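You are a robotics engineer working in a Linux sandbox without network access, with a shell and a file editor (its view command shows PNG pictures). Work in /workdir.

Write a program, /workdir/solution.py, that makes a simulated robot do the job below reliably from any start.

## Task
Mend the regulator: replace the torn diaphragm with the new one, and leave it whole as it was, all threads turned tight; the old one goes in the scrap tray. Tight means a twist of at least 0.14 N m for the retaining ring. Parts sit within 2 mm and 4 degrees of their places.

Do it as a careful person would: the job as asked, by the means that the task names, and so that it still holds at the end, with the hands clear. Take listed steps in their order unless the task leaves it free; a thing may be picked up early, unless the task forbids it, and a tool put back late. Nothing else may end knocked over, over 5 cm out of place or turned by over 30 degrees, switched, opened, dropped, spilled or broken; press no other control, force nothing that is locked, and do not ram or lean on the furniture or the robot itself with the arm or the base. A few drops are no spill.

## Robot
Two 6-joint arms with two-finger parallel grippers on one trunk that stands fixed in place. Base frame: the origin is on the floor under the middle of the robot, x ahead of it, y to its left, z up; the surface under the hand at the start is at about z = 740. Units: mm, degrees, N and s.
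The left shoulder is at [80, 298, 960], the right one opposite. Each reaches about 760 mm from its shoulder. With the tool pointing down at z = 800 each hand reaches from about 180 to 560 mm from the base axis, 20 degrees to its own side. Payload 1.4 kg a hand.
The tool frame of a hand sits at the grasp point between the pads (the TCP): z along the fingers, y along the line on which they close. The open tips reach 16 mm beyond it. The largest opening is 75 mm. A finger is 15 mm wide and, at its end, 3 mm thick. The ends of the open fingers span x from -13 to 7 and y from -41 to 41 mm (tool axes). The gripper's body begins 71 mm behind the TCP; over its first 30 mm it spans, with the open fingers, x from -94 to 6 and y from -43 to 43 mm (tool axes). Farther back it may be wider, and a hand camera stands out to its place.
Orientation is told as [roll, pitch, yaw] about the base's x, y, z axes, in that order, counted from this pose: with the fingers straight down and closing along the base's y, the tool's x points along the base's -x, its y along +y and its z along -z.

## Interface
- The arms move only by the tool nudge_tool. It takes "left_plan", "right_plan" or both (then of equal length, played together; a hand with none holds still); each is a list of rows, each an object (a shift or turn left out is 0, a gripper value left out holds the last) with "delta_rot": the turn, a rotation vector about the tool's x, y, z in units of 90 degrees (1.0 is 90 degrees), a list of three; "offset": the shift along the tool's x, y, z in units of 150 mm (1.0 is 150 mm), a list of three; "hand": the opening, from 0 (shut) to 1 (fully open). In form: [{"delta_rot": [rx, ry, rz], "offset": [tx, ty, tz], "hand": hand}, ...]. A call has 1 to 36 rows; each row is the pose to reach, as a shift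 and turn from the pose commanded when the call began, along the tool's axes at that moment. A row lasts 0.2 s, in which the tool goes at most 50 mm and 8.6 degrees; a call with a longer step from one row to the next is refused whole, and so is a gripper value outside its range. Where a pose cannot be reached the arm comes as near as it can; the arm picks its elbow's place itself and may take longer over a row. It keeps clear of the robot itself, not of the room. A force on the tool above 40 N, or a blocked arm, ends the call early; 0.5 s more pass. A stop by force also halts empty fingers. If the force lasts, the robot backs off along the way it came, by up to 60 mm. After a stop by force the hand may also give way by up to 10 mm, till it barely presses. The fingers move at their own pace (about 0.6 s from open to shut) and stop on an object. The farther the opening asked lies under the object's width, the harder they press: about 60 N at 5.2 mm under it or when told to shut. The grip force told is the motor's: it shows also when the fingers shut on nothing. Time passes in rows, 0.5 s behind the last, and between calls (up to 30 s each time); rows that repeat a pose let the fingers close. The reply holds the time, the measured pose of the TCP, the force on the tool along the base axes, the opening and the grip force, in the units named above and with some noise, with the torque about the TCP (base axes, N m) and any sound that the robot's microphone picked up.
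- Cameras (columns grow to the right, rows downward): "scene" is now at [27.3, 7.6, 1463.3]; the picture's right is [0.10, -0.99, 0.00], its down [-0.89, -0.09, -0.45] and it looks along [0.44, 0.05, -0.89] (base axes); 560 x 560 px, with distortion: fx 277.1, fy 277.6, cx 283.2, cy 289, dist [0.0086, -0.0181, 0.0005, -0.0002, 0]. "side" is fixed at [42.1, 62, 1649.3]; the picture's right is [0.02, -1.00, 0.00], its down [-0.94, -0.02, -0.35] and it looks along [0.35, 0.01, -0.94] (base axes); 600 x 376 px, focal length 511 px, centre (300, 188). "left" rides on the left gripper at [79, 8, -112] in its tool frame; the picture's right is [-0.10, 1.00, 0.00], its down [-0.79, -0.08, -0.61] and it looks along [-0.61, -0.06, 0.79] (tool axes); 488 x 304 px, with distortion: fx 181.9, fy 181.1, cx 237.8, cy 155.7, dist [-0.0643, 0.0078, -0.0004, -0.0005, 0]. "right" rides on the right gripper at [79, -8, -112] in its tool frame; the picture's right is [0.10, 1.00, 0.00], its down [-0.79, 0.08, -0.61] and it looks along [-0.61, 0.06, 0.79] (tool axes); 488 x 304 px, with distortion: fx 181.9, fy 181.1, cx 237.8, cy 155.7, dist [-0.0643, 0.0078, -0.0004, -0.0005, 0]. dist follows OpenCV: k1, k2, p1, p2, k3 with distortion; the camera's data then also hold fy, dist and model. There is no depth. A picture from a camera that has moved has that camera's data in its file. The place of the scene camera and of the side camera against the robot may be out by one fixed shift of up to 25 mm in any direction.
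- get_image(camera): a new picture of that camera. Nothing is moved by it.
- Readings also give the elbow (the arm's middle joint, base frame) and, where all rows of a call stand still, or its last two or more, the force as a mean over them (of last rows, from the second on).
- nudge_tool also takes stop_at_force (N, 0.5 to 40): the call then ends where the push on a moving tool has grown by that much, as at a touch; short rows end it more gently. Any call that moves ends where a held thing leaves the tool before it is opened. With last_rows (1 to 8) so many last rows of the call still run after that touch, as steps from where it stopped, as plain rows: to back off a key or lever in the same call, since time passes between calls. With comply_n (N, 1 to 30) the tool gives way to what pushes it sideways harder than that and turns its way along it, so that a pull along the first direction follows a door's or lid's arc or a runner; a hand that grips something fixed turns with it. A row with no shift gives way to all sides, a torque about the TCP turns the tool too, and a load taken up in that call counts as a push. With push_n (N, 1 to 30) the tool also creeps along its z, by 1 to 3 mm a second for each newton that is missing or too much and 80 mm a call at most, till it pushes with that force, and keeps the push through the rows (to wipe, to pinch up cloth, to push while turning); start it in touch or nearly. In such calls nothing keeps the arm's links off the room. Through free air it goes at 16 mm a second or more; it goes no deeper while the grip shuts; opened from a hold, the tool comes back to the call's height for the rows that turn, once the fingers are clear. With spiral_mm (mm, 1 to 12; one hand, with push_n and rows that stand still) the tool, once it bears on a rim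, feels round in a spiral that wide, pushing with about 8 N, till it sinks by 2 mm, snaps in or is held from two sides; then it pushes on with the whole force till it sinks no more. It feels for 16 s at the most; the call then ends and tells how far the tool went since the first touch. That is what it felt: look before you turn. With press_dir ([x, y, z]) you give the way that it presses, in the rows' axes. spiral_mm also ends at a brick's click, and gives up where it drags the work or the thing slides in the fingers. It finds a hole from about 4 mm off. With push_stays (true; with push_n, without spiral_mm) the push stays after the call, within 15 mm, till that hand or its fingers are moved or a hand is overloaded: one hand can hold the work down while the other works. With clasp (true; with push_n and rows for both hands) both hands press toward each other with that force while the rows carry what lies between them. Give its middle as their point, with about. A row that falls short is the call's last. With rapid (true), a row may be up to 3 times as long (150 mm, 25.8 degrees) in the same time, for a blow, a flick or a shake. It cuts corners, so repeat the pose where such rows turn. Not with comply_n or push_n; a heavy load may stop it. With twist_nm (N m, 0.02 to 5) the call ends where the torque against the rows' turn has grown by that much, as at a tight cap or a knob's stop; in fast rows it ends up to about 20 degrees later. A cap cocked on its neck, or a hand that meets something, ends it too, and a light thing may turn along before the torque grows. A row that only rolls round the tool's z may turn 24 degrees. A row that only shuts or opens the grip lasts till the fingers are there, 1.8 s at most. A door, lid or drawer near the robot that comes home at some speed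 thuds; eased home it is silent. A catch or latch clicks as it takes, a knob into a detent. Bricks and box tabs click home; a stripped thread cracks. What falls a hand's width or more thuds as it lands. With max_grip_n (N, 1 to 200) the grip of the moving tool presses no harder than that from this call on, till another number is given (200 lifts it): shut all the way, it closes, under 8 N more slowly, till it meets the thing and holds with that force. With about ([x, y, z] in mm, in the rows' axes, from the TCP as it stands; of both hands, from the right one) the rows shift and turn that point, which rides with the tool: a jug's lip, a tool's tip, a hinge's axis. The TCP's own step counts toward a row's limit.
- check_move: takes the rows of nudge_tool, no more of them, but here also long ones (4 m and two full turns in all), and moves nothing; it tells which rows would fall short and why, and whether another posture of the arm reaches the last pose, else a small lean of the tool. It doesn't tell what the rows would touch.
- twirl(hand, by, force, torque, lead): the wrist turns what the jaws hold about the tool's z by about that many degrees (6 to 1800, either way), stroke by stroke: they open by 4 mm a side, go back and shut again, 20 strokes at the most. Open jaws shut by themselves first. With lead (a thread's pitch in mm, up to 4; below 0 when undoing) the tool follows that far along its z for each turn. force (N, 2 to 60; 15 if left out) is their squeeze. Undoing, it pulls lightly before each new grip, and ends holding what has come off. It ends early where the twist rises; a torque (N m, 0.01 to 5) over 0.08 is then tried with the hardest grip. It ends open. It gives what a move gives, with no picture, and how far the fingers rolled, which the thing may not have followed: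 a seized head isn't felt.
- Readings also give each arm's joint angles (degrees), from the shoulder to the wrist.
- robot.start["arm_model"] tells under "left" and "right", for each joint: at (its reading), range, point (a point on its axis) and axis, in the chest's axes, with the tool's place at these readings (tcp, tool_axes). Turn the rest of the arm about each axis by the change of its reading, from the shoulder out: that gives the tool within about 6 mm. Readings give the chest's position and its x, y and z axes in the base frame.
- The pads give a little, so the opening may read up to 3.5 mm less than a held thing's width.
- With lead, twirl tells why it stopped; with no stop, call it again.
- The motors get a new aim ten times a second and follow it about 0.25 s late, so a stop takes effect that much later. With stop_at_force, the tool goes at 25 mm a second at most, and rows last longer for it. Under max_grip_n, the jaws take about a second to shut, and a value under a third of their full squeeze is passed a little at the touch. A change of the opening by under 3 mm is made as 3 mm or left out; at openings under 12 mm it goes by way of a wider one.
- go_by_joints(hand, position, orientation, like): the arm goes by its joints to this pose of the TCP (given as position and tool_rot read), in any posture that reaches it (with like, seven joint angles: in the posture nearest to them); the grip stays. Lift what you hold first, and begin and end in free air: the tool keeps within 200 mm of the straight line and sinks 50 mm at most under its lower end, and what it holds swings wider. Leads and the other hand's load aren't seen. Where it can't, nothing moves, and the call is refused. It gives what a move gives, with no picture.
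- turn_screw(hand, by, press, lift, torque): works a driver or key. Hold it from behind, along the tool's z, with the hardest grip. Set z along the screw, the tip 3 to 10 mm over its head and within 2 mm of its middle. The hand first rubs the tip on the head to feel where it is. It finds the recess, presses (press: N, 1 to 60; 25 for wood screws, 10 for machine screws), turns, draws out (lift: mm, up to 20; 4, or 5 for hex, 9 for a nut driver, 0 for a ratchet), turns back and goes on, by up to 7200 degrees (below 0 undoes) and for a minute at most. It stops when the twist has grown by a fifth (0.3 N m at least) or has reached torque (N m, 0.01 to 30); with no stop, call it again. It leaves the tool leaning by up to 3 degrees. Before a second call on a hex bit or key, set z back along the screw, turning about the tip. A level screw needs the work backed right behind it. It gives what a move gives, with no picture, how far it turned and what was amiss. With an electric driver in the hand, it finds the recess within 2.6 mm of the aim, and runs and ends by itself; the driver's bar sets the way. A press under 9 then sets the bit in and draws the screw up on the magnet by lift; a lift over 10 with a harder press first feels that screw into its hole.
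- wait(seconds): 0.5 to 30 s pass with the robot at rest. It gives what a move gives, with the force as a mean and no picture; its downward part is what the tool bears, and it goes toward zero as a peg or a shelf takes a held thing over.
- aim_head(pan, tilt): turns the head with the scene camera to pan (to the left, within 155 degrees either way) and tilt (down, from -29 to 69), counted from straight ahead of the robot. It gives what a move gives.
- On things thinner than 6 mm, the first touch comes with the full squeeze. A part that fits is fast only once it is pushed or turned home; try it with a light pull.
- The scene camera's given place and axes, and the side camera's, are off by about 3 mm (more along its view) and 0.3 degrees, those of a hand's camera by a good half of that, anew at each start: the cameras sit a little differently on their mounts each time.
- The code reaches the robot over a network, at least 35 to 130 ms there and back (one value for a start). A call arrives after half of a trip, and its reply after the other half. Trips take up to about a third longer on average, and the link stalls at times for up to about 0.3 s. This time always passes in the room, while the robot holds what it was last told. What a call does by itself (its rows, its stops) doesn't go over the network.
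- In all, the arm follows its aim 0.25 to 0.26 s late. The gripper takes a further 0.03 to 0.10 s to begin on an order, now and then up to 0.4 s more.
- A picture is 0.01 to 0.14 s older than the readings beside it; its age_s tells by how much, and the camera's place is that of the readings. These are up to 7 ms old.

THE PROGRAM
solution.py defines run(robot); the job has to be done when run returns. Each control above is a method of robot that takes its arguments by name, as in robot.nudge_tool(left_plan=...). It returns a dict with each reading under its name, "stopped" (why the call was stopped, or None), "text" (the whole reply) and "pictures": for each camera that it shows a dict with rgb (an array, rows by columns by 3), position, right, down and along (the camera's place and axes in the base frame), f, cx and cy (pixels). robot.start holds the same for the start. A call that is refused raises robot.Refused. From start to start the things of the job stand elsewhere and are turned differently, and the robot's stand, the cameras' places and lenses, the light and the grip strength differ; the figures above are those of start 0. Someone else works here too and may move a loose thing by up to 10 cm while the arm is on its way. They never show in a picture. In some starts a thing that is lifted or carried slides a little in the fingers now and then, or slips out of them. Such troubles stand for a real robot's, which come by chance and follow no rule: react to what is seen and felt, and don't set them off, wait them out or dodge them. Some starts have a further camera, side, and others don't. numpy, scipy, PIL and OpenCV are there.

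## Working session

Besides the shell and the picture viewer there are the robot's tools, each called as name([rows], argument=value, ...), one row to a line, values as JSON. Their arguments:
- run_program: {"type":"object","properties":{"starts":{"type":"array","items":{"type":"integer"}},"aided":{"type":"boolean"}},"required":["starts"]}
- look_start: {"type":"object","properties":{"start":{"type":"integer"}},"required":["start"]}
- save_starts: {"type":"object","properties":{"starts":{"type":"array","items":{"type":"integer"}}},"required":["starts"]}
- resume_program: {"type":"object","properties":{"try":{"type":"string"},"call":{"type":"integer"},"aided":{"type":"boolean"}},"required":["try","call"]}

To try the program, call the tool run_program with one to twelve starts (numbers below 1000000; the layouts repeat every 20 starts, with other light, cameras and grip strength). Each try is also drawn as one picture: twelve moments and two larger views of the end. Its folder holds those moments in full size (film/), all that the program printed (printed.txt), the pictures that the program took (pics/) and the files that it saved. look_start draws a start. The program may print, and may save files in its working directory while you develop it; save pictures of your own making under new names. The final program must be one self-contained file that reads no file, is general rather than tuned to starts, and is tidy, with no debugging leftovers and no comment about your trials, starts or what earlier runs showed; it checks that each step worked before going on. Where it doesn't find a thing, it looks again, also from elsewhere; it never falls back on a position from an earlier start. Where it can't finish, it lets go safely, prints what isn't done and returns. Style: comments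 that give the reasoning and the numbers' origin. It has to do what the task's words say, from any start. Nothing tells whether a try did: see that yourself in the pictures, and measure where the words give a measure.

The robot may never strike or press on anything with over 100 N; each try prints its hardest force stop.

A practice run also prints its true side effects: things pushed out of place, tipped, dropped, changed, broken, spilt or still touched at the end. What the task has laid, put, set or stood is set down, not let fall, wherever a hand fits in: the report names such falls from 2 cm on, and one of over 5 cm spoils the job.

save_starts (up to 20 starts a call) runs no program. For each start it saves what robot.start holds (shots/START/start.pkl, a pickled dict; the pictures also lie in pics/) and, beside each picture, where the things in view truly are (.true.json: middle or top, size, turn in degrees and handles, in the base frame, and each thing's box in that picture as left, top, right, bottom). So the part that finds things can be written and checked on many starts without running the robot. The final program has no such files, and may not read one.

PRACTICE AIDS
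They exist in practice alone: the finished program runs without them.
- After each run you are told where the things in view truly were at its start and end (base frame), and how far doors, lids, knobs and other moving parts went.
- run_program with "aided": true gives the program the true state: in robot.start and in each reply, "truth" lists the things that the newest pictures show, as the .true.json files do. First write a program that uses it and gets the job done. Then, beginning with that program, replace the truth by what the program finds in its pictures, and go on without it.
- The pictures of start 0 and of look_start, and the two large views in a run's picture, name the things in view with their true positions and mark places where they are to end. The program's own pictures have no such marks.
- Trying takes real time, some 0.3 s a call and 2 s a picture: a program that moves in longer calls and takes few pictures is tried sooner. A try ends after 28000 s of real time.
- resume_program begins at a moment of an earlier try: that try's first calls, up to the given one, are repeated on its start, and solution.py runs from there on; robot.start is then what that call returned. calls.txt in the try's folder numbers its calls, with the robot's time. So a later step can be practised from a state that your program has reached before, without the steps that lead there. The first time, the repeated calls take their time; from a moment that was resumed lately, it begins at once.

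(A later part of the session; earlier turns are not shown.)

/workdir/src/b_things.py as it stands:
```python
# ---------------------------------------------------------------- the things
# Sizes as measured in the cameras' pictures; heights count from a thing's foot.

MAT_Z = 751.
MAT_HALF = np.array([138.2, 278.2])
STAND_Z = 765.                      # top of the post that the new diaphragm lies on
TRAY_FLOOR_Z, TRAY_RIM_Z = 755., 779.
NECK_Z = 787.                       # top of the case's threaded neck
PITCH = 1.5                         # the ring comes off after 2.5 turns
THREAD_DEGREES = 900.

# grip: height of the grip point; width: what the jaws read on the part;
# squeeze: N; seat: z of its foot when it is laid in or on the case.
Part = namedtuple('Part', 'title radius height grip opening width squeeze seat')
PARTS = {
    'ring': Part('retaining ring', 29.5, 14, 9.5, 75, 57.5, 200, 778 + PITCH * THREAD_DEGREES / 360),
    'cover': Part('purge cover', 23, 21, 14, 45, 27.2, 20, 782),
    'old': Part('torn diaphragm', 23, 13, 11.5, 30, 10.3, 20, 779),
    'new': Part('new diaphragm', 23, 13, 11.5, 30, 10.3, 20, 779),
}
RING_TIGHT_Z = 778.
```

```bash
cd /workdir; cat src/z_aid.py src/z_truth.py; cat dev/viz.py dev/mont.py dev/vis0.py
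```

```text
import pickle, time, traceback
np.set_printoptions(precision=2,suppress=True,linewidth=200)
LOG=[]
NAMES={'ring':'retaining ring','cover':'purge cover','old':'torn diaphragm','new':'new diaphragm','case':'regulator case','tray':'scrap tray'}
def true_of(truth,name):
    for t in truth or []:
        if t['name']==NAMES.get(name,name):
            c=np.array(t['centre']); yaw=wrap(t['yaw']+90); c[2]=t['foot_top_z'][0]
            if name=='case': c=c+rot(yaw*UP)@[17,2,0]
            return c,yaw,t['tilt']
class Logged:
    truth=None; step=''
    def call(s,name,**k):
        st=super().call(name,**k); o=s.reading; a,b=o['text'].split('time_s',1); ex=(a+b.split('head pan, tilt')[-1].split(']',1)[-1]).replace('\n',' ; ').strip(' ;')
        if ex: print('   !!',o['time_s'],ex[:300])
        return st
    def picture(s,camera):
        o=s.robot.get_image(camera=camera); s.truth=o.get('truth'); pic=o['pictures'][camera]; v=View(pic)
        LOG.append(dict(cam=camera,pic=dict(pic),view=v,truth=s.truth,step=s.step,stack=list(s.stack),held=s.held,threaded=s.threaded,board=s.board,foot={k:np.array(x) for k,x in s.foot.items()},yaw=dict(s.yaw),hang=s.hang,
                        reading={k:x for k,x in s.reading.items() if k not in('pictures','text','truth','arm_model')}))
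        return v
    def st(s,tag):
        a=s.arm; g,R=a.at(); print('  %-14s t%.0f #%d %s'%(tag,s.reading['time_s'],len(LOG)-1,a.side),g,'aim',g-a.aimed()[0],'yaw %.0f'%np.degrees(np.arctan2(-R[0,1],R[1,1])),'F',a.read('force'),'T',a.read('wrist_torque'),'w',a.read('width'),a.read('grasp_force'))
    def stroke(s,*a,**k):
        for t in super().stroke(*a,**k): s.st('twist %.2f'%t); yield t
    def release_ring(s):
        d=super().release_ring(); r,c=true_of(s.truth,'ring'),true_of(s.truth,'case'); print('  case turned %.1f'%d,s.foot['case'],'true rel',r and c and (wrap(r[1]-c[1]),c)); return d
    def grasp(s,name,*a,**k): super().grasp(name,*a,**k); s.st('grasp '+name)
    def let_go(s): s.st('let go '+s.held); super().let_go()
def dump():
    for e in LOG:
        v=e.pop('view',None)
        if v: e.update(t=v.t,R=v.R,hand=getattr(v,'hand',None),edges=getattr(v,'edges',None))
    pickle.dump(LOG,open('log.pkl','wb'))
class Aided(Logged,Job):
    def survey(s):
        for a in s.arms: a.park()
        s.picture('scene'); s.board=true_of(s.truth,'regulator job board')[0][:2]
        for n in('case','tray','new'): s.foot[n],s.yaw[n],_=true_of(s.truth,n)
        s.stand=s.foot['new'].copy(); s.first_yaw=s.yaw['case']
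    def find(s,name,view=None):
        view=view or s.arm.look()
        if name in s.stack: name='case'
        t=true_of(s.truth,name)
        if not t: print('   not in view',name); s.picture('scene'); t=true_of(s.truth,name)
        if not t: return
        if name=='case':
            for n in s.stack:
                u=true_of(s.truth,n)
                if u: t=(level(u[0],MAT_Z),)+t[1:]
        if apart(t[0],s.foot[name])>5 or t[2]>3: print('   MOVED',name,s.foot[name],t)
        s.foot[name],s.yaw[name]=t[:2]
    def see_held(s,view):
        t=true_of(s.truth,s.held); h=t[0]-s.arm.at()[0]; print('   held',s.held,h,'tilt',t[2],'edges',view.edges)
        if np.linalg.norm(h-s.hang)>15: raise Slipped
        s.hang=h
    def case_lifted(s):
        s.arm.look(); return true_of(s.truth,'case')[0][2]>MAT_Z+4
    def lies(s,name):
        s.find(name); p=s.foot[name]; t=true_of(s.truth,name)
        if apart(p,s.foot['case'])<5 and abs(p[2]-PARTS[name].seat)<1.6: s.stack.append(name); w='case'
        else: w='tray' if apart(p,s.foot['tray'])<50 and p[2]<760 else 'mat' if p[2]<753 else None
        print('  lies',name,w,t); return w
def run(robot):
    job=Aided(robot); LOG.append(dict(cam=None,start={k:x for k,x in robot.start.items() if k!='pictures'}))
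    try:
        for title,step in job.steps():
            job.step=title; print(title,job.reading['time_s']); step()
        job.arm.park(); job.picture('scene')
    except Exception: traceback.print_exc(file=__import__('sys').stdout)
    dump()
import pickle,numpy as np,cv2
from scipy.spatial.transform import Rotation as Rot
np.set_printoptions(precision=2,suppress=True,linewidth=170)
def campose(p): return np.array(p['position'],float),np.array([p['right'],p['down'],p['along']],float).T
def proj(p,X,pose=None):
    t,R=pose or campose(p)
    c=(np.atleast_2d(X)-t)@R
    x,y=c[:,0]/c[:,2],c[:,1]/c[:,2]
    k1,k2,p1,p2,k3=p.get('dist',[0]*5)
    r2=x*x+y*y;g=1+k1*r2+k2*r2*r2+k3*r2**3
    uv=np.stack([p['cx']+p['f']*(x*g+2*p1*x*y+p2*(r2+2*x*x)),p['cy']+p.get('fy',p['f'])*(y*g+p1*(r2+2*y*y)+2*p2*x*y)],1)
    uv[(c[:,2]<5)|(r2>4.5)]=np.nan
    return uv
def circ(c,r,n=60):
    a=np.linspace(0,2*np.pi,n,endpoint=False)
    return np.asarray(c,float)+r*np.stack([np.cos(a),np.sin(a),0*a],1)
def draw(im,uv,sc,col=(255,0,255),off=(0,0)):
    for u,v in uv:
        if np.isfinite(u) and abs(u)<3000 and abs(v)<3000: cv2.circle(im,(int(round(((u-off[0]+.5)*sc-.5)*4)),int(round(((v-off[1]+.5)*sc-.5)*4))),3,col,-1,cv2.LINE_AA,2)
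def big(p,sc): return cv2.resize(np.ascontiguousarray(p['rgb']),None,fx=sc,fy=sc,interpolation=cv2.INTER_CUBIC)
def savem(ims,cols,fn):
    h=max(i.shape[0] for i in ims);w=max(i.shape[1] for i in ims)
    W=np.zeros((h*((len(ims)+cols-1)//cols),w*cols,3),np.uint8)
    for k,i in enumerate(ims): W[h*(k//cols):h*(k//cols)+i.shape[0],w*(k%cols):w*(k%cols)+i.shape[1]]=i
    cv2.imwrite(fn,W[...,::-1])
def truth(s):
    import json,glob
    seen={}
    for f in glob.glob(f'/workdir/shots/{s%20}/pics/*.true.json'):
        for o in json.load(open(f))['things']: seen[o['name']]=o
    return seen
def rays(p,uv,pose=None):
    t,R=pose or campose(p)
    K=np.array([[p['f'],0,p['cx']],[0,p.get('fy',p['f']),p['cy']],[0,0,1]])
    n=cv2.undistortPointsIter(np.asarray(uv,float).reshape(-1,1,2),K,np.asarray(p.get('dist',[0]*5),float),None,None,(3,50,1e-9)).reshape(-1,2)
    return t,np.c_[n,np.ones(len(n))]@R.T
def onplane(p,uv,v,ax=2,pose=None):
    t,d=rays(p,uv,pose); return t+d*((v-t[ax])/d[:,ax])[:,None]
def toolpose(r,h): return np.array(r[h+'_position']),Rot.from_euler('xyz',r[h+'_tool_rot'],degrees=True).as_matrix()@np.diag([-1.,1,-1])
def incam(e):
    p,R=toolpose(e['reading'],e['cam']);t,C=campose(e['pic']);return R.T@(t-p),R.T@C
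def tri(obs):
    A=np.zeros((3,3));b=np.zeros(3)
    for t,d in obs:
        d=d.ravel()/np.linalg.norm(d);M=np.eye(3)-np.outer(d,d);A+=M;b+=M@t
    return np.linalg.solve(A,b)
import sys
from PIL import Image, ImageDraw
# usage: mont.py out cols scale [crop=l,t,r,b] files...
out,cols,sc=sys.argv[1],int(sys.argv[2]),float(sys.argv[3]); fs=sys.argv[4:]
crop=None
if fs[0].startswith('crop='): crop=tuple(map(int,fs[0][5:].split(','))); fs=fs[1:]
ims=[Image.open(f).convert('RGB') for f in fs]
if crop: ims=[i.crop(crop) for i in ims]
ims=[i.resize((int(i.width*sc),int(i.height*sc)),Image.BICUBIC) for i in ims]
w=max(i.width for i in ims);h=max(i.height for i in ims)
W=Image.new('RGB',(w*cols,h*((len(ims)+cols-1)//cols)))
for k,i in enumerate(ims):
    ImageDraw.Draw(i).text((3,3),fs[k].split('/')[-1][:-4],fill=(255,0,255))
    W.paste(i,(w*(k%cols),h*(k//cols)))
W.save(out)
import numpy as np, cv2
from scipy.spatial.transform import Rotation as Rot
from scipy.ndimage import uniform_filter1d, gaussian_filter1d
def rot(v): return Rot.from_rotvec(np.radians(np.asarray(v,float))).as_matrix()
def rotvec(R): return np.degrees(Rot.from_matrix(R).as_rotvec())
MAT_Z=751.
HALF=np.array([140.,280.])
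class View:
    def __init__(s,pic):
        s.rgb=np.asarray(pic['rgb'],np.float32); s.h,s.w=s.rgb.shape[:2]
        s.f=np.array([pic['f'],pic.get('fy',pic['f'])]); s.c=np.array([pic['cx'],pic['cy']])
        s.dist=np.asarray(pic.get('dist',np.zeros(5)),float)
        s.t=np.array(pic['position'],float); s.R=Rot.from_matrix(np.array([pic['right'],pic['down'],pic['along']],float).T).as_matrix()
    def project(s,X,t=None,R=None):
        c=(np.asarray(X,float)-(s.t if t is None else t))@(s.R if R is None else R)
        z=np.maximum(c[...,2],1e-3); x,y=c[...,0]/z,c[...,1]/z
        k1,k2,p1,p2,k3=s.dist; r2=x*x+y*y
        far=r2>4; r2=np.minimum(r2,4)
        g=1+r2*(k1+r2*(k2+r2*k3))
        return np.stack([x*g+2*p1*x*y+p2*(r2+2*x*x)*~far,y*g+p1*(r2+2*y*y)*~far+2*p2*x*y],-1)*s.f+s.c
    def inside(s,uv,m=1): return (uv[...,0]>=m)&(uv[...,1]>=m)&(uv[...,0]<=s.w-1-m)&(uv[...,1]<=s.h-1-m)
    def colours(s,uv):
        m=np.clip(uv,-1e4,1e4).astype(np.float32).reshape(len(uv),-1,2)
        return cv2.remap(s.rgb,m[...,0],m[...,1],cv2.INTER_LINEAR,borderMode=cv2.BORDER_CONSTANT).reshape(uv.shape[:-1]+(3,))
def blueness(c): return np.log((c[...,2]+4)/(c[...,0]+4))
def outline(centre,step=5):
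    P,T=[],[]
    cs=HALF*np.array([[1,1],[-1,1],[-1,-1],[1,-1],[1,1]])
    for a,b in zip(cs,cs[1:]):
        n=int(np.linalg.norm(b-a)/step); P.append(np.linspace(a,b,n+1)[2:-2]); T.append(np.tile((b-a)/np.linalg.norm(b-a),(n-3,1)))
    P,T=np.vstack(P),np.vstack(T)
    return np.c_[P+centre[:2],np.full(len(P),MAT_Z)],np.c_[T,np.zeros(len(T))]
def profiles(v,X,T,reach,wide=1.):
    u=v.project(X); tg=v.project(X+T*.2)-u; ln=np.linalg.norm(tg,axis=1)+1e-9; tg/=ln[:,None]
    n=np.c_[-tg[:,1],tg[:,0]]
    n*=np.sign(((v.project(X+np.cross(T,[0,0,.2]))-u)*n).sum(1))[:,None]
    s=np.arange(-reach,reach+.01,.5)
    line=u[:,None]+s[None,:,None]*n[:,None]
    c=sum(v.colours(line+k*wide*tg[:,None]) for k in(-1,0,1))/3
    return u,n,s,c,v.inside(line,2),ln*5
def mat_colour(v,centre):
    g=np.stack(np.meshgrid(np.linspace(-.8,.8,15),np.linspace(-.9,.9,31)),-1).reshape(-1,2)*HALF+centre[:2]
    uv=v.project(np.c_[g,np.full(len(g),MAT_Z)]); c=v.colours(uv[v.inside(uv)])
    c=c[c[:,1]>.6*np.percentile(c[:,1],85)]
    return np.median(c,0)
def mat_edges(v,centre,reach,mat):
    X,T=outline(centre)
    ok=v.inside(v.project(X),-reach); X,T=X[ok],T[ok]
    u,n,s,c,ins,scale=profiles(v,X,T,reach+6)
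    m=uniform_filter1d(c,7,axis=1); a,b=m[:,:-12],m[:,12:]; s0=s[6:-6]
    drop=blueness(a)-blueness(b)
    good=(abs(blueness(a)-blueness(mat))<.13)&(drop>.11)&(drop<.65)&(b[...,1]>.6*a[...,1])&(b[...,1]<1.7*a[...,1])&(a[...,1]>.3*mat[1])&ins[:,:-12]&ins[:,12:]&(abs(s0)<=reach)
    g=-np.gradient(gaussian_filter1d(blueness(c),2,axis=1),axis=1)[:,6:-6]
    k=np.argmax(np.where(good,g,-1),1); i=np.arange(len(k)); ok=good[i,k]&(k>0)&(k<len(s0)-1)
    i,k=i[ok],k[ok]
    l,c0,r=g[i,k-1],g[i,k],g[i,k+1]; ok=(c0>=l)&(c0>=r)
    d=s0[k]+.25*(l-r)/np.minimum(l-2*c0+r,-1e-9)
    i,d=i[ok],d[ok]
    return X[i],u[i]+d[:,None]*n[i],n[i],np.minimum(1,scale[i]*5/3)
def solve(res,x0,prior,scale,weight=1,its=6):
    x=np.array(x0,float)
    for it in range(its):
        r=res(x); J=np.stack([(res(x+e*1e-3)-r)/1e-3 for e in np.eye(len(x))],1)
        w=weight/(1+(r/scale)**2)**2/scale**2
        H=J.T@(J*w[:,None])+np.diag(1/np.square(prior))
        x=x-np.linalg.solve(H,J.T@(w*r)+x/np.square(prior))
    return x,res(x),np.linalg.inv(H)
def fit_mat(v,centre,reaches=(36,12,4,3)):
    t0,R0=v.t.copy(),v.R.copy(); x=np.zeros(6); prior=np.array([25,25,15,5,5,5.])
    for reach in reaches:
        mat=mat_colour(v,centre)
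        X,uv,n,w=mat_edges(v,centre,reach,mat)
        res=lambda x:((v.project(X,t0+x[:3],rot(x[3:])@R0)-uv)*n).sum(1)
        for sc in (reach/1.5,reach/3,reach/5): x,r,C=solve(res,x,prior,sc,w,3)
        v.t,v.R=t0+x[:3],rot(x[3:])@R0
    return x,r,C,(X,uv,n,w)
```

```bash
cd /workdir/src; cat a_head.py b_things.py c_view.py e_arm.py f_job.py z_aid.py z_truth.py > ../solution.py; cd ..; python -c "import solution"
```

```text
(no output)
```

run_program(starts=[23,25,27,28,29,30,32,24,37,20], aided=true)

```text
start 23: the program ran to its end; ended at 421 s after 372 calls; force stops 0; side effects: none; picture: runs/020_start23/film.png
truly, at the start (base frame, mm): new diaphragm middle [375.0, 155.0, 771.0], turned 90.0 degrees; purge cover middle [430.0, 20.0, 792.0], turned -90.0 degrees; retaining ring middle [430.0, 20.0, 785.0], turned -90.0 degrees; scrap top [460.0, -175.0, 755.0], turned -90.0 degrees; regulator case middle [413.0, 18.0, 769.0], turned -90.0 degrees; scrap tray middle [460.0, -175.0, 765.0], turned -90.0 degrees; regulator job board middle [405.0, 20.0, 752.0], turned -90.0 degrees; regulator leaflet middle [671.0, -79.0, 873.0], turned -92.0 degrees; blue hose middle [552.0, -405.0, 744.0]
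truly, at the end (base frame, mm): new diaphragm middle [411.0, 37.0, 785.0], turned 10.0 degrees; purge cover middle [412.0, 36.0, 792.0], turned -92.0 degrees; retaining ring middle [412.0, 36.0, 785.0], turned 126.0 degrees; torn diaphragm middle [461.0, -175.0, 761.0], turned -47.0 degrees; scrap top [460.0, -175.0, 755.0], turned -90.0 degrees; scrap tray middle [460.0, -175.0, 765.0], turned -90.0 degrees; blue hose middle [552.0, -405.0, 744.0]; red hose middle [552.0, -523.0, 744.0]; regulator case middle [395.0, 34.0, 769.0], turned -89.0 degrees; blue hose plug middle [658.0, -373.0, 747.0], turned -90.0 degrees; blue hose plug middle [658.0, -437.0, 747.0], turned -90.0 degrees; regulator job board middle [405.0, 20.0, 752.0], turned -90.0 degrees; red hose plug middle [658.0, -491.0, 747.0], turned -90.0 degrees
8  0.5 10.3] T [-0.16 -0.24  0.01] w 57.2 54.6
  case turned 0.0 [415.  30. 751.] true rel (-137.0, (array([416.09,  30.34, 751.  ]), 66.0, 0))
  grasp ring     t354 #60 left [415.65  29.93 787.43] aim [ 0.65 -0.07 -0.05] yaw 51 F [0.2 0.6 1.5] T [-0.04  0.   -0.05] w 57.5 54.8
  twist 0.04     t359 #60 left [413.98  29.19 785.67] aim [-1.66 -0.74 -1.76] yaw -125 F [-0.7  0.5 10.4] T [-0.02  0.    0.04] w 57.2 54.6
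  case turned 0.0 [413.  33. 751.] true rel (48.0, (array([413.09,  32.34, 751.  ]), 66.0, 0))
  grasp ring     t370 #62 left [413.8   32.71 787.03] aim [ 0.8  -0.29 -0.45] yaw 51 F [-0.9 -0.4  0.9] T [-0.03  0.    0.04] w 57.7 55.5
  twist 0.05     t374 #62 left [413.2   30.52 785.92] aim [-0.6  -2.18 -1.11] yaw -77 F [-1.7 -0.2 10.8] T [-0.14 -0.06  0.05] w 57.7 55.2
  case turned 0.0 [412.  34. 751.] true rel (-81.0, (array([412.09,  33.34, 751.  ]), 66.0, 0))
  grasp ring     t386 #64 left [413.05  33.89 786.65] aim [ 1.05 -0.11 -0.82] yaw 51 F [ 0.7 -0.9  0.5] T [-0.01  0.03 -0.01] w 58.0 55.2
  twist 0.04     t389 #64 left [409.65  35.82 781.94] aim [-3.4   1.92 -4.71] yaw 40 F [-0.2 -0.8 25.4] T [-0.04 -0.02  0.04] w 58.0 55.3
  twist 0.01     t390 #64 left [409.69  35.56 781.64] aim [-3.36  1.66 -5.  ] yaw 29 F [-0.5  1.  24.6] T [-0.07 -0.09  0.01] w 58.0 54.6
  twist 0.00     t392 #64 left [410.14  35.21 781.64] aim [-2.91  1.31 -5.01] yaw 18 F [-1.   0.2 25.6] T [-0.05 -0.07  0.  ] w 58.0 55.4
  twist 0.01     t394 #64 left [409.83  34.94 781.29] aim [-3.22  1.04 -5.35] yaw 7 F [-0.1 -0.3 25.7] T [0.03 0.03 0.01] w 58.0 54.4
  twist 0.02     t395 #64 left [409.69  34.44 781.04] aim [-3.36  0.55 -5.61] yaw -4 F [ 0.1 -0.9 24.8] T [-0.02  0.05  0.02] w 58.0 55.1
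  twist 0.07     t397 #64 left [409.82  34.01 778.31] aim [-3.24  0.12 -8.34] yaw -14 F [ 0.4  0.5 22.9] T [ 0.01 -0.01  0.07] w 57.7 53.9
  twist 0.25     t398 #64 left [410.06  33.06 777.24] aim [-3.   -0.83 -9.41] yaw -24 F [-0.7  0.4 23.7] T [-0.18 -0.03  0.25] w 57.5 52.3
  twist 0.29     t400 #64 left [409.28  34.13 774.91] aim [ -3.77   0.24 -11.74] yaw -35 F [ 0.4 -1.3 22.5] T [-0.1   0.01  0.29] w 57.5 52.8
  case turned -15.0 [411.  35. 751.] true rel (-145.0, (array([411.14,  34.47, 751.  ]), 51.0, 0))
set the regulator straight 404.4
  grasp ring     t409 #66 left [411.26  34.75 787.87] aim [ 0.26 -0.25  0.4 ] yaw -12 F [-1.7 -0.1  0.8] T [-0.01 -0.04  0.03] w 57.2 54.6
  case turned -50.0 [412.  36. 751.] true rel (-145.0, (array([411.96,  36.3 , 751.  ]), 1.0, 0))

start 25: the program ran to its end; ended at 505 s after 445 calls; force stops 0; side effects: none; picture: runs/020_start25/film.png
truly, at the start (base frame, mm): new diaphragm middle [425.0, 155.0, 771.0], turned 90.0 degrees; purge cover middle [480.0, 20.0, 792.0], turned -90.0 degrees; retaining ring middle [480.0, 20.0, 785.0], turned -90.0 degrees; scrap top [510.0, -175.0, 755.0], turned -90.0 degrees; regulator case middle [463.0, 18.0, 769.0], turned -90.0 degrees; regulator job board middle [455.0, 20.0, 752.0], turned -90.0 degrees; scrap tray middle [510.0, -175.0, 765.0], turned -90.0 degrees
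truly, at the end (base frame, mm): new diaphragm middle [468.0, 22.0, 785.0], turned -53.0 degrees; purge cover middle [469.0, 22.0, 792.0], turned -91.0 degrees; retaining ring middle [468.0, 23.0, 785.0], turned 3.0 degrees; torn diaphragm middle [512.0, -175.0, 761.0], turned 14.0 degrees; scrap top [510.0, -175.0, 755.0], turned -90.0 degrees; scrap tray middle [510.0, -175.0, 765.0], turned -90.0 degrees; blue hose middle [602.0, -405.0, 744.0]; red hose middle [602.0, -523.0, 744.0]; regulator case middle [451.0, 20.0, 769.0], turned -90.0 degrees; regulator job board middle [455.0, 20.0, 752.0], turned -90.0 degrees
1.53,  17.54, 751.  ]), 121.0, 0))
  grasp ring     t434 #69 left [469.92  17.11 787.48] aim [-1.08  0.11  0.01] yaw 54 F [-1.6  0.2 -0.4] T [-0.03  0.01  0.02] w 57.8 57.9
  twist 0.03     t439 #69 left [468.81  17.09 784.44] aim [-1.11 -0.01 -3.03] yaw -122 F [-2.5  1.2  8.8] T [ 0.01 -0.05  0.03] w 57.8 57.5
  case turned -1.0 [470.  18. 751.] true rel (-66.0, (array([470.77,  17.72, 751.  ]), 120.0, 0))
  grasp ring     t450 #71 left [470.17  17.83 787.04] aim [ 0.17 -0.17 -0.44] yaw 53 F [-1.7  0.4  1. ] T [ 0.03 -0.01  0.03] w 58.0 58.3
  twist 0.01     t454 #71 left [468.71  17.22 784.85] aim [-1.45 -0.61 -2.19] yaw -78 F [-2.4  0.9  9.1] T [0.01 0.01 0.01] w 58.0 57.7
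  case turned 0.0 [470.  18. 751.] true rel (162.0, (array([470.77,  17.72, 751.  ]), 120.0, 0))
  grasp ring     t466 #73 left [470.03  18.4  785.55] aim [ 0.03  0.4  -1.92] yaw 53 F [-1.4 -0.2 -0.4] T [0.02 0.05 0.02] w 57.8 58.0
  twist 0.00     t469 #73 left [467.36  19.26 777.77] aim [-2.67  0.86 -7.78] yaw 42 F [ 1.6 -1.2 24.9] T [0.18 0.15 0.  ] w 57.8 58.3
  twist -0.01    t471 #73 left [467.37  18.88 778.13] aim [-2.66  0.47 -7.43] yaw 32 F [ 0.8 -0.6 23.3] T [ 0.14  0.11 -0.01] w 57.8 58.1
  twist -0.02    t473 #73 left [467.01  18.27 777.92] aim [-3.02 -0.13 -7.64] yaw 21 F [ 0.2  0.2 24.1] T [-0.03 -0.08 -0.02] w 57.8 57.8
  twist 0.01     t474 #73 left [466.49  18.24 777.56] aim [-3.53 -0.16 -7.99] yaw 10 F [ 1.  -0.4 23.3] T [0.07 0.07 0.01] w 57.8 57.3
  twist 0.08     t476 #73 left [466.89  18.8  777.72] aim [-3.14  0.4  -7.83] yaw -1 F [ 0.3 -0.8 23.9] T [0.15 0.03 0.08] w 57.8 58.4
  twist 0.09     t477 #73 left [467.01  17.73 778.26] aim [-3.02 -0.67 -7.29] yaw -11 F [-0.1 -0.9 23.1] T [0.09 0.02 0.09] w 57.8 57.9
  twist 0.18     t479 #73 left [466.99  18.16 778.17] aim [-3.03 -0.24 -7.39] yaw -22 F [-1.4 -0.6 23.5] T [0.03 0.03 0.18] w 57.8 58.4
  twist 0.23     t481 #73 left [465.84  18.23 777.57] aim [-4.19 -0.17 -7.98] yaw -32 F [ 0.4 -1.5 23.5] T [0.09 0.04 0.23] w 57.8 58.2
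  twist 0.28     t482 #73 left [466.5   18.69 777.87] aim [-3.53  0.29 -7.68] yaw -44 F [-1.5 -0.3 23.9] T [0.   0.04 0.28] w 57.8 57.5
  case turned -29.0 [469.  20. 751.] true rel (93.0, (array([469.7 ,  19.96, 751.  ]), 91.0, 0))
set the regulator straight 486.8
  grasp ring     t492 #75 left [469.23  20.48 786.94] aim [ 0.23  0.48 -0.53] yaw 11 F [-0.2  0.   0.1] T [-0.02 -0.04 -0.01] w 57.6 58.2
  case turned -91.0 [468.  23. 751.] true rel (93.0, (array([468.,  22., 751.]), 0.0, 0))

start 27: the program ran to its end; ended at 412 s after 357 calls; force stops 0; side effects: none; picture: runs/020_start27/film.png
truly, at the start (base frame, mm): new diaphragm middle [275.0, 105.0, 771.0], turned 90.0 degrees; purge cover middle [330.0, -30.0, 792.0], turned -90.0 degrees; retaining ring middle [330.0, -30.0, 785.0], turned -90.0 degrees; scrap top [360.0, -225.0, 755.0], turned -90.0 degrees; scrap tray middle [360.0, -225.0, 765.0], turned -90.0 degrees; regulator case middle [313.0, -32.0, 769.0], turned -90.0 degrees; regulator job board middle [305.0, -30.0, 752.0], turned -90.0 degrees; regulator leaflet middle [621.0, -66.0, 873.0], turned -84.0 degrees; blue hose middle [452.0, -455.0, 744.0]; blue hose plug middle [557.0, -423.0, 747.0], turned -90.0 degrees
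truly, at the end (base frame, mm): new diaphragm middle [339.0, -38.0, 785.0], turned 66.0 degrees; purge cover middle [340.0, -37.0, 792.0], turned -89.0 degrees; retaining ring middle [339.0, -37.0, 785.0], turned 122.0 degrees; torn diaphragm middle [360.0, -226.0, 761.0], turned -113.0 degrees; scrap top [360.0, -225.0, 755.0], turned -90.0 degrees; scrap tray middle [360.0, -225.0, 765.0], turned -90.0 degrees; blue hose middle [452.0, -455.0, 744.0]; red hose middle [452.0, -573.0, 744.0]; blue hose plug middle [557.0, -423.0, 747.0], turned -90.0 degrees; blue hose plug middle [557.0, -487.0, 747.0], turned -90.0 degrees; red hose plug middle [557.0, -541.0, 747.0], turned -90.0 degrees; regulator case middle [322.0, -40.0, 769.0], turned -90.0 degrees; regulator job board middle [305.0, -30.0, 752.0], turned -90.0 degrees; red hose plug middle [557.0, -605.0, 747.0], turned -90.0 degrees; green hose plug middle [557.0, -659.0, 747.0], turned -90.0 degrees
-2.7 -0.6  9.4] T [ 0.   -0.12  0.07] w 57.7 55.7
  case turned -1.0 [336. -35. 751.] true rel (-133.0, (array([335.82, -35.82, 751.  ]), 4.0, 0))
  grasp ring     t340 #54 right [335.5  -35.3  787.81] aim [-0.5  -0.3   0.34] yaw 132 F [ 0.  -0.8  1.4] T [-0.03  0.05  0.  ] w 57.2 55.8
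  twist 0.04     t345 #54 right [333.94 -34.5  785.94] aim [-1.56  0.81 -1.87] yaw -44 F [-1.1 -1.1 11.7] T [ 0.14 -0.19  0.04] w 57.2 55.5
  case turned -1.0 [335. -36. 751.] true rel (52.0, (array([335.87, -36.11, 751.  ]), 3.0, 0))
  grasp ring     t359 #56 right [335.26 -35.5  786.38] aim [ 0.26  0.5  -1.09] yaw 132 F [0.1 0.7 0.2] T [ 0.02 -0.02  0.02] w 57.2 56.1
  twist 0.06     t363 #56 right [335.2  -36.09 785.08] aim [-0.06 -0.59 -1.3 ] yaw 2 F [-0.8 -1.8 11.1] T [ 0.09 -0.08  0.06] w 57.2 56.2
  case turned 0.0 [336. -37. 751.] true rel (-78.0, (array([335.87, -38.11, 751.  ]), 3.0, 0))
  grasp ring     t376 #58 right [336.17 -37.27 786.98] aim [ 0.17 -0.27 -0.49] yaw 132 F [-0.4 -0.8 -0.8] T [ 0.02 -0.03  0.  ] w 57.7 55.7
  twist 0.01     t379 #58 right [333.23 -40.11 782.93] aim [-2.94 -2.85 -4.06] yaw 121 F [-0.3 -0.4 25.1] T [ 0.14 -0.12  0.01] w 57.7 56.1
  twist 0.02     t381 #58 right [333.42 -40.09 783.06] aim [-2.75 -2.82 -3.92] yaw 110 F [-0.7  0.3 24.9] T [ 0.07 -0.05  0.02] w 57.7 56.1
  twist 0.02     t382 #58 right [332.93 -40.27 782.71] aim [-3.24 -3.   -4.28] yaw 99 F [-0.9  0.3 26.2] T [0.05 0.04 0.02] w 57.7 56.2
  twist 0.03     t384 #58 right [332.8  -40.03 782.81] aim [-3.37 -2.77 -4.17] yaw 88 F [-0.3  0.8 24.8] T [ 0.13 -0.11  0.03] w 57.7 55.6
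  twist 0.02     t386 #58 right [332.94 -40.04 782.84] aim [-3.23 -2.77 -4.14] yaw 77 F [-0.2 -0.2 25.1] T [ 0.01 -0.05  0.02] w 57.7 55.7
  twist 0.10     t387 #58 right [332.75 -40.47 782.63] aim [-3.42 -3.2  -4.36] yaw 67 F [ 0.  -0.2 25.1] T [ 0.08 -0.05  0.1 ] w 57.7 55.7
  twist 0.24     t389 #58 right [333.23 -39.8  782.74] aim [-2.94 -2.54 -4.24] yaw 57 F [-0.3 -0.7 25.3] T [ 0.08 -0.1   0.24] w 57.7 56.0
  twist 0.25     t390 #58 right [333.14 -39.45 782.53] aim [-3.03 -2.18 -4.45] yaw 46 F [ 0.7 -0.3 25.4] T [0.07 0.01 0.25] w 57.7 55.1
  case turned -17.0 [337. -36. 751.] true rel (-148.0, (array([336.98, -36.17, 751.  ]), -14.0, 0))
set the regulator straight 395.2
  grasp ring     t400 #60 right [336.46 -36.07 786.16] aim [-0.54 -0.07 -1.31] yaw 37 F [0.1 0.1 1.5] T [-0.07  0.03 -0.01] w 58.0 56.0
  case turned 14.0 [339. -37. 751.] true rel (-148.0, (array([339., -38., 751.]), 0.0, 0))

start 28: the program ran to its end; ended at 401 s after 362 calls; force stops 0; side effects: none; picture: runs/020_start28/film.png
truly, at the start (base frame, mm): new diaphragm middle [325.0, 255.0, 771.0], turned 90.0 degrees; purge cover middle [380.0, 120.0, 792.0], turned -90.0 degrees; retaining ring middle [380.0, 120.0, 785.0], turned -90.0 degrees; scrap top [410.0, -75.0, 755.0], turned -90.0 degrees; regulator case middle [363.0, 118.0, 769.0], turned -90.0 degrees; scrap tray middle [410.0, -75.0, 765.0], turned -90.0 degrees; regulator job board middle [355.0, 120.0, 752.0], turned -90.0 degrees; regulator leaflet middle [624.0, 91.0, 873.0], turned -92.0 degrees; blue hose middle [502.0, -305.0, 744.0]
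truly, at the end (base frame, mm): new diaphragm middle [373.0, 135.0, 785.0], turned 63.0 degrees; purge cover middle [372.0, 135.0, 792.0], turned -95.0 degrees; retaining ring middle [372.0, 135.0, 785.0], turned 121.0 degrees; torn diaphragm middle [411.0, -75.0, 761.0], turned -98.0 degrees; scrap top [410.0, -75.0, 755.0], turned -90.0 degrees; red hose middle [502.0, -423.0, 744.0]; blue hose middle [502.0, -305.0, 744.0]; regulator case middle [355.0, 132.0, 769.0], turned -89.0 degrees; regulator job board middle [355.0, 120.0, 752.0], turned -90.0 degrees; red hose plug middle [607.0, -391.0, 747.0], turned -90.0 degrees; blue hose plug middle [607.0, -337.0, 747.0], turned -90.0 degrees; scrap tray middle [410.0, -75.0, 765.0], turned -90.0 degrees; red hose plug middle [607.0, -455.0, 747.0], turned -90.0 degrees; blue hose plug middle [607.0, -273.0, 747.0], turned -90.0 degrees; green hose plug middle [607.0, -509.0, 747.0], turned -90.0 degrees; regulator leaflet middle [624.0, 91.0, 873.0], turned -92.0 degrees
.45] aim [-1.95 -3.07 -1.59] yaw -117 F [-1.1 -0.6 11.2] T [0.1  0.1  0.05] w 57.4 57.3
  case turned -1.0 [376. 127. 751.] true rel (48.0, (array([376.63, 126.06, 751.  ]), 7.0, 0))
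  grasp ring     t352 #57 left [376.38 126.75 787.16] aim [ 0.38 -0.25 -0.31] yaw 59 F [-0.6 -0.2  0.6] T [0.   0.02 0.  ] w 57.7 57.8
  twist 0.01     t355 #57 left [375.91 123.41 786.03] aim [-0.48 -3.34 -1.14] yaw -70 F [ 0.   0.3 13.1] T [ 0.   -0.12  0.01] w 57.7 57.9
  case turned -1.0 [376. 127. 751.] true rel (-81.0, (array([375.7 , 126.77, 751.  ]), 6.0, 0))
  grasp ring     t366 #59 left [376.56 127.31 786.25] aim [ 0.56  0.31 -1.22] yaw 59 F [0.  0.1 0.7] T [0.03 0.03 0.  ] w 57.7 57.7
  twist 0.03     t369 #59 left [373.62 129.42 782.95] aim [-2.94  2.1  -3.29] yaw 49 F [ 1.2 -0.3 26.1] T [0.06 0.01 0.03] w 57.7 58.2
  twist 0.00     t371 #59 left [373.8  128.31 782.8 ] aim [-2.76  0.99 -3.44] yaw 37 F [-0.8  0.6 26. ] T [ 0.02 -0.1   0.  ] w 57.7 58.1
  twist 0.02     t372 #59 left [373.73 128.25 782.66] aim [-2.83  0.94 -3.59] yaw 26 F [ 0.9  0.  24.9] T [ 0.04 -0.04  0.02] w 57.7 58.9
  twist 0.07     t374 #59 left [373.9  127.82 782.27] aim [-2.67  0.51 -3.98] yaw 16 F [ 0.2  0.4 26.2] T [0.06 0.   0.07] w 57.7 57.7
  twist 0.02     t375 #59 left [374.2  127.56 782.19] aim [-2.37  0.25 -4.06] yaw 5 F [-0.9  0.6 25.7] T [ 0.03 -0.07  0.02] w 57.7 57.7
  twist 0.10     t377 #59 left [374.05 127.42 781.02] aim [-2.51  0.1  -5.23] yaw -5 F [-0.2 -0.5 24.2] T [ 0.12 -0.05  0.1 ] w 57.7 57.6
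  twist 0.08     t378 #59 left [374.54 126.87 779.56] aim [-2.03 -0.44 -6.69] yaw -16 F [ 0.7 -1.4 23.7] T [ 0.23 -0.15  0.08] w 57.7 56.8
  twist 0.18     t380 #59 left [371.85 128.76 779.37] aim [-4.71  1.45 -6.88] yaw -27 F [-1.  -1.8 24.4] T [ 0.2  -0.18  0.18] w 57.7 56.7
  twist 0.32     t381 #59 left [372.21 129.53 778.09] aim [-4.35  2.22 -8.15] yaw -38 F [ 0.  -0.5 23.4] T [-0.05 -0.05  0.32] w 57.4 55.3
  twist 0.20     t383 #59 left [371.1  129.29 777.81] aim [-5.46  1.98 -8.44] yaw -49 F [-1.5 -1.2 25.2] T [ 0.1  -0.25  0.2 ] w 57.4 55.3
   MOVED case [376. 127. 751.] (array([371., 132., 751.]), -25.0, 0)
  case turned -31.0 [371. 132. 751.] true rel (-150.0, (array([370.25, 131.63, 751.  ]), -25.0, 0))
set the regulator straight 387.4
  grasp ring     t391 #61 left [370.9  132.73 787.11] aim [-0.1   0.73 -0.36] yaw -41 F [-1.2 -0.5  1.1] T [ 0.04  0.   -0.01] w 57.7 57.8
  case turned 26.0 [372. 135. 751.] true rel (-150.0, (array([371.96, 134.3 , 751.  ]), 1.0, 0))

start 29: the program ran to its end; ended at 397 s after 361 calls; force stops 0; side effects: none; picture: runs/020_start29/film.png
truly, at the start (base frame, mm): new diaphragm middle [425.0, 205.0, 771.0], turned 90.0 degrees; purge cover middle [480.0, 70.0, 792.0], turned -90.0 degrees; retaining ring middle [480.0, 70.0, 785.0], turned -90.0 degrees; scrap top [510.0, -125.0, 755.0], turned -90.0 degrees; regulator case middle [463.0, 68.0, 769.0], turned -90.0 degrees; scrap tray middle [510.0, -125.0, 765.0], turned -90.0 degrees; regulator job board middle [455.0, 70.0, 752.0], turned -90.0 degrees; blue hose middle [602.0, -355.0, 744.0]; regulator leaflet middle [720.0, 112.0, 873.0], turned -88.0 degrees
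truly, at the end (base frame, mm): new diaphragm middle [482.0, 73.0, 785.0], turned 64.0 degrees; purge cover middle [482.0, 73.0, 792.0], turned -95.0 degrees; retaining ring middle [482.0, 73.0, 785.0], turned 115.0 degrees; torn diaphragm middle [509.0, -126.0, 761.0], turned -103.0 degrees; scrap top [510.0, -125.0, 755.0], turned -90.0 degrees; blue hose middle [602.0, -355.0, 744.0]; scrap tray middle [510.0, -125.0, 765.0], turned -90.0 degrees; red hose middle [602.0, -473.0, 744.0]; regulator case middle [465.0, 72.0, 769.0], turned -96.0 degrees; regulator job board middle [455.0, 70.0, 752.0], turned -90.0 degrees
] yaw -116 F [ 0.  -1.6  8.7] T [-0.14 -0.09  0.07] w 57.7 58.8
  case turned -1.0 [483.  71. 751.] true rel (40.0, (array([482.76,  70.47, 751.  ]), 5.0, 0))
  grasp ring     t326 #56 left [483.55  71.24 786.85] aim [ 0.55  0.24 -0.63] yaw 60 F [ 0.1 -0.6  0. ] T [0.02 0.01 0.01] w 57.4 59.1
  twist 0.07     t331 #56 left [481.77  68.76 784.48] aim [-1.78 -2.47 -2.36] yaw -116 F [-0.6  1.4  7.2] T [-0.07 -0.14  0.07] w 57.4 58.8
  case turned -1.0 [483.  71. 751.] true rel (-136.0, (array([482.82,  70.18, 751.  ]), 4.0, 0))
  grasp ring     t342 #58 left [483.17  70.97 786.4 ] aim [ 0.17 -0.03 -1.07] yaw 60 F [0.  0.3 0.9] T [0.05 0.01 0.02] w 57.4 58.6
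  twist 0.02     t347 #58 left [481.63  70.31 783.9 ] aim [-1.54 -0.66 -2.5 ] yaw -116 F [-2.7  0.6  8.2] T [0.11 0.14 0.02] w 57.4 58.8
  case turned -1.0 [483.  71. 751.] true rel (49.0, (array([482.87,  69.89, 751.  ]), 3.0, 0))
  grasp ring     t359 #60 left [483.07  71.87 785.65] aim [ 0.07  0.87 -1.82] yaw 60 F [ 1.6 -0.1  1. ] T [ 0.02  0.03 -0.01] w 57.4 59.1
  twist 0.01     t363 #60 left [482.01  69.41 783.55] aim [-1.06 -2.46 -2.11] yaw -71 F [ 1.6 -0.1 10.4] T [-0.04 -0.15  0.01] w 57.4 57.9
  case turned -1.0 [483.  71. 751.] true rel (-81.0, (array([482.92,  70.59, 751.  ]), 2.0, 0))
  grasp ring     t376 #62 left [482.14  72.25 782.92] aim [-0.86  1.25 -4.55] yaw 60 F [ 0.  -0.7 -1. ] T [-0.03  0.02 -0.02] w 57.7 58.6
  twist 0.02     t379 #62 left [478.35  72.75 776.41] aim [-3.79  0.5  -6.51] yaw 49 F [ 0.2  0.2 23.2] T [0.16 0.08 0.02] w 57.7 58.8
  twist -0.01    t380 #62 left [479.04  72.47 776.87] aim [-3.1   0.22 -6.06] yaw 38 F [ 0.2  0.4 23.1] T [ 0.08  0.08 -0.01] w 57.7 59.0
  twist 0.05     t382 #62 left [478.55  72.36 776.73] aim [-3.59  0.11 -6.2 ] yaw 27 F [-0.6 -0.5 24.8] T [-0.08 -0.05  0.05] w 57.7 58.6
  twist 0.00     t383 #62 left [478.01  72.07 776.59] aim [-4.13 -0.18 -6.33] yaw 16 F [-0.5  0.6 23. ] T [-0.05 -0.07  0.  ] w 57.7 59.5
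  twist 0.05     t385 #62 left [477.52  71.86 776.17] aim [-4.62 -0.39 -6.75] yaw 6 F [-0.1 -0.8 24.3] T [-0.05 -0.05  0.05] w 57.7 58.7
  twist 0.25     t386 #62 left [477.96  72.32 776.14] aim [-4.18  0.07 -6.79] yaw -5 F [-1.4  0.1 22.8] T [-0.12 -0.07  0.25] w 58.0 59.3
  twist 0.21     t388 #62 left [477.8   72.45 776.1 ] aim [-4.34  0.2  -6.83] yaw -16 F [-0.1 -1.  23.5] T [ 0.01 -0.04  0.21] w 57.7 59.3
  case turned -8.0 [482.  73. 751.] true rel (-149.0, (array([482.12,  72.21, 751.  ]), -6.0, 0))
set the regulator straight 392.4

start 30: the program ran to its end; ended at 446 s after 377 calls; force stops 0; side effects: none; picture: runs/020_start30/film.png
truly, at the start (base frame, mm): new diaphragm middle [325.0, 105.0, 771.0], turned 90.0 degrees; purge cover middle [380.0, -30.0, 792.0], turned -90.0 degrees; retaining ring middle [380.0, -30.0, 785.0], turned -90.0 degrees; scrap top [410.0, -225.0, 755.0], turned -90.0 degrees; regulator case middle [363.0, -32.0, 769.0], turned -90.0 degrees; regulator job board middle [355.0, -30.0, 752.0], turned -90.0 degrees; scrap tray middle [410.0, -225.0, 765.0], turned -90.0 degrees; regulator leaflet middle [611.0, -90.0, 873.0], turned -91.0 degrees
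truly, at the end (base frame, mm): new diaphragm middle [382.0, -34.0, 785.0], turned 60.0 degrees; purge cover middle [382.0, -34.0, 792.0], turned -93.0 degrees; retaining ring middle [382.0, -34.0, 785.0], turned 117.0 degrees; torn diaphragm middle [411.0, -227.0, 761.0], turned -108.0 degrees; scrap top [410.0, -225.0, 755.0], turned -90.0 degrees; scrap tray middle [410.0, -225.0, 765.0], turned -90.0 degrees; blue hose middle [502.0, -455.0, 744.0]; red hose middle [502.0, -573.0, 744.0]; blue hose plug middle [607.0, -423.0, 747.0], turned -90.0 degrees; blue hose plug middle [607.0, -487.0, 747.0], turned -90.0 degrees; regulator case middle [365.0, -37.0, 769.0], turned -89.0 degrees; regulator job board middle [355.0, -30.0, 752.0], turned -90.0 degrees; red hose plug middle [607.0, -541.0, 747.0], turned -90.0 degrees; regulator leaflet middle [611.0, -90.0, 873.0], turned -91.0 degrees; red hose plug middle [607.0, -605.0, 747.0], turned -90.0 degrees
T [ 0.19 -0.16 -0.03] w 57.4 53.2
  case turned 0.0 [380. -32. 751.] true rel (-139.0, (array([379.48, -32.37, 751.  ]), 9.0, 0))
  grasp ring     t373 #54 right [378.5  -31.51 787.98] aim [-1.5   0.49  0.51] yaw 128 F [-0.1  0.6  1.1] T [0.   0.   0.03] w 57.4 53.0
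  twist 0.06     t378 #54 right [379.34 -32.9  787.05] aim [ 0.84 -1.39 -0.93] yaw -48 F [-0.4 -0.6  9.2] T [ 0.1  -0.25  0.06] w 57.4 52.3
  case turned -1.0 [381. -31. 751.] true rel (45.0, (array([380.56, -31.65, 751.  ]), 8.0, 0))
  grasp ring     t392 #56 right [379.74 -31.7  785.13] aim [-1.26 -0.7  -2.34] yaw 128 F [ 0.7  0.1 -0.4] T [ 0.05 -0.01  0.04] w 57.7 53.1
  twist 0.01     t396 #56 right [379.82 -32.77 784.66] aim [ 0.08 -1.06 -0.47] yaw -2 F [ 0.2 -0.2 11.9] T [ 0.07 -0.11  0.01] w 57.7 53.1
  case turned -1.0 [380. -31. 751.] true rel (-84.0, (array([379.63, -31.94, 751.  ]), 7.0, 0))
  grasp ring     t408 #58 right [379.33 -30.67 786.45] aim [-0.67  0.33 -1.02] yaw 128 F [-0.1  0.  -0.8] T [ 0.01  0.03 -0.01] w 57.7 53.1
  twist -0.01    t411 #58 right [376.04 -33.6  783.93] aim [-3.28 -2.93 -2.52] yaw 117 F [-0.2  0.2 26.5] T [ 0.   -0.08 -0.01] w 57.7 52.9
  twist 0.06     t413 #58 right [376.4  -33.43 783.82] aim [-2.93 -2.76 -2.63] yaw 107 F [-0.7  0.3 26.5] T [ 0.16 -0.07  0.06] w 57.7 52.9
  twist 0.04     t415 #58 right [376.81 -33.01 783.95] aim [-2.51 -2.34 -2.5 ] yaw 95 F [-0.5 -0.1 26.4] T [ 0.12 -0.03  0.04] w 57.7 52.5
  twist 0.00     t416 #58 right [377.39 -33.44 783.57] aim [-1.94 -2.77 -2.88] yaw 84 F [-1.  -0.6 25.9] T [ 0.11 -0.09  0.  ] w 57.7 53.0
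  twist 0.07     t418 #58 right [377.52 -33.41 783.53] aim [-1.8  -2.73 -2.92] yaw 74 F [-0.9  0.5 27.1] T [ 0.14 -0.14  0.07] w 57.7 52.8
  twist 0.17     t420 #58 right [377.77 -33.36 783.69] aim [-1.56 -2.69 -2.76] yaw 63 F [ 1.8 -0.4 26.2] T [ 0.18 -0.07  0.17] w 57.7 52.8
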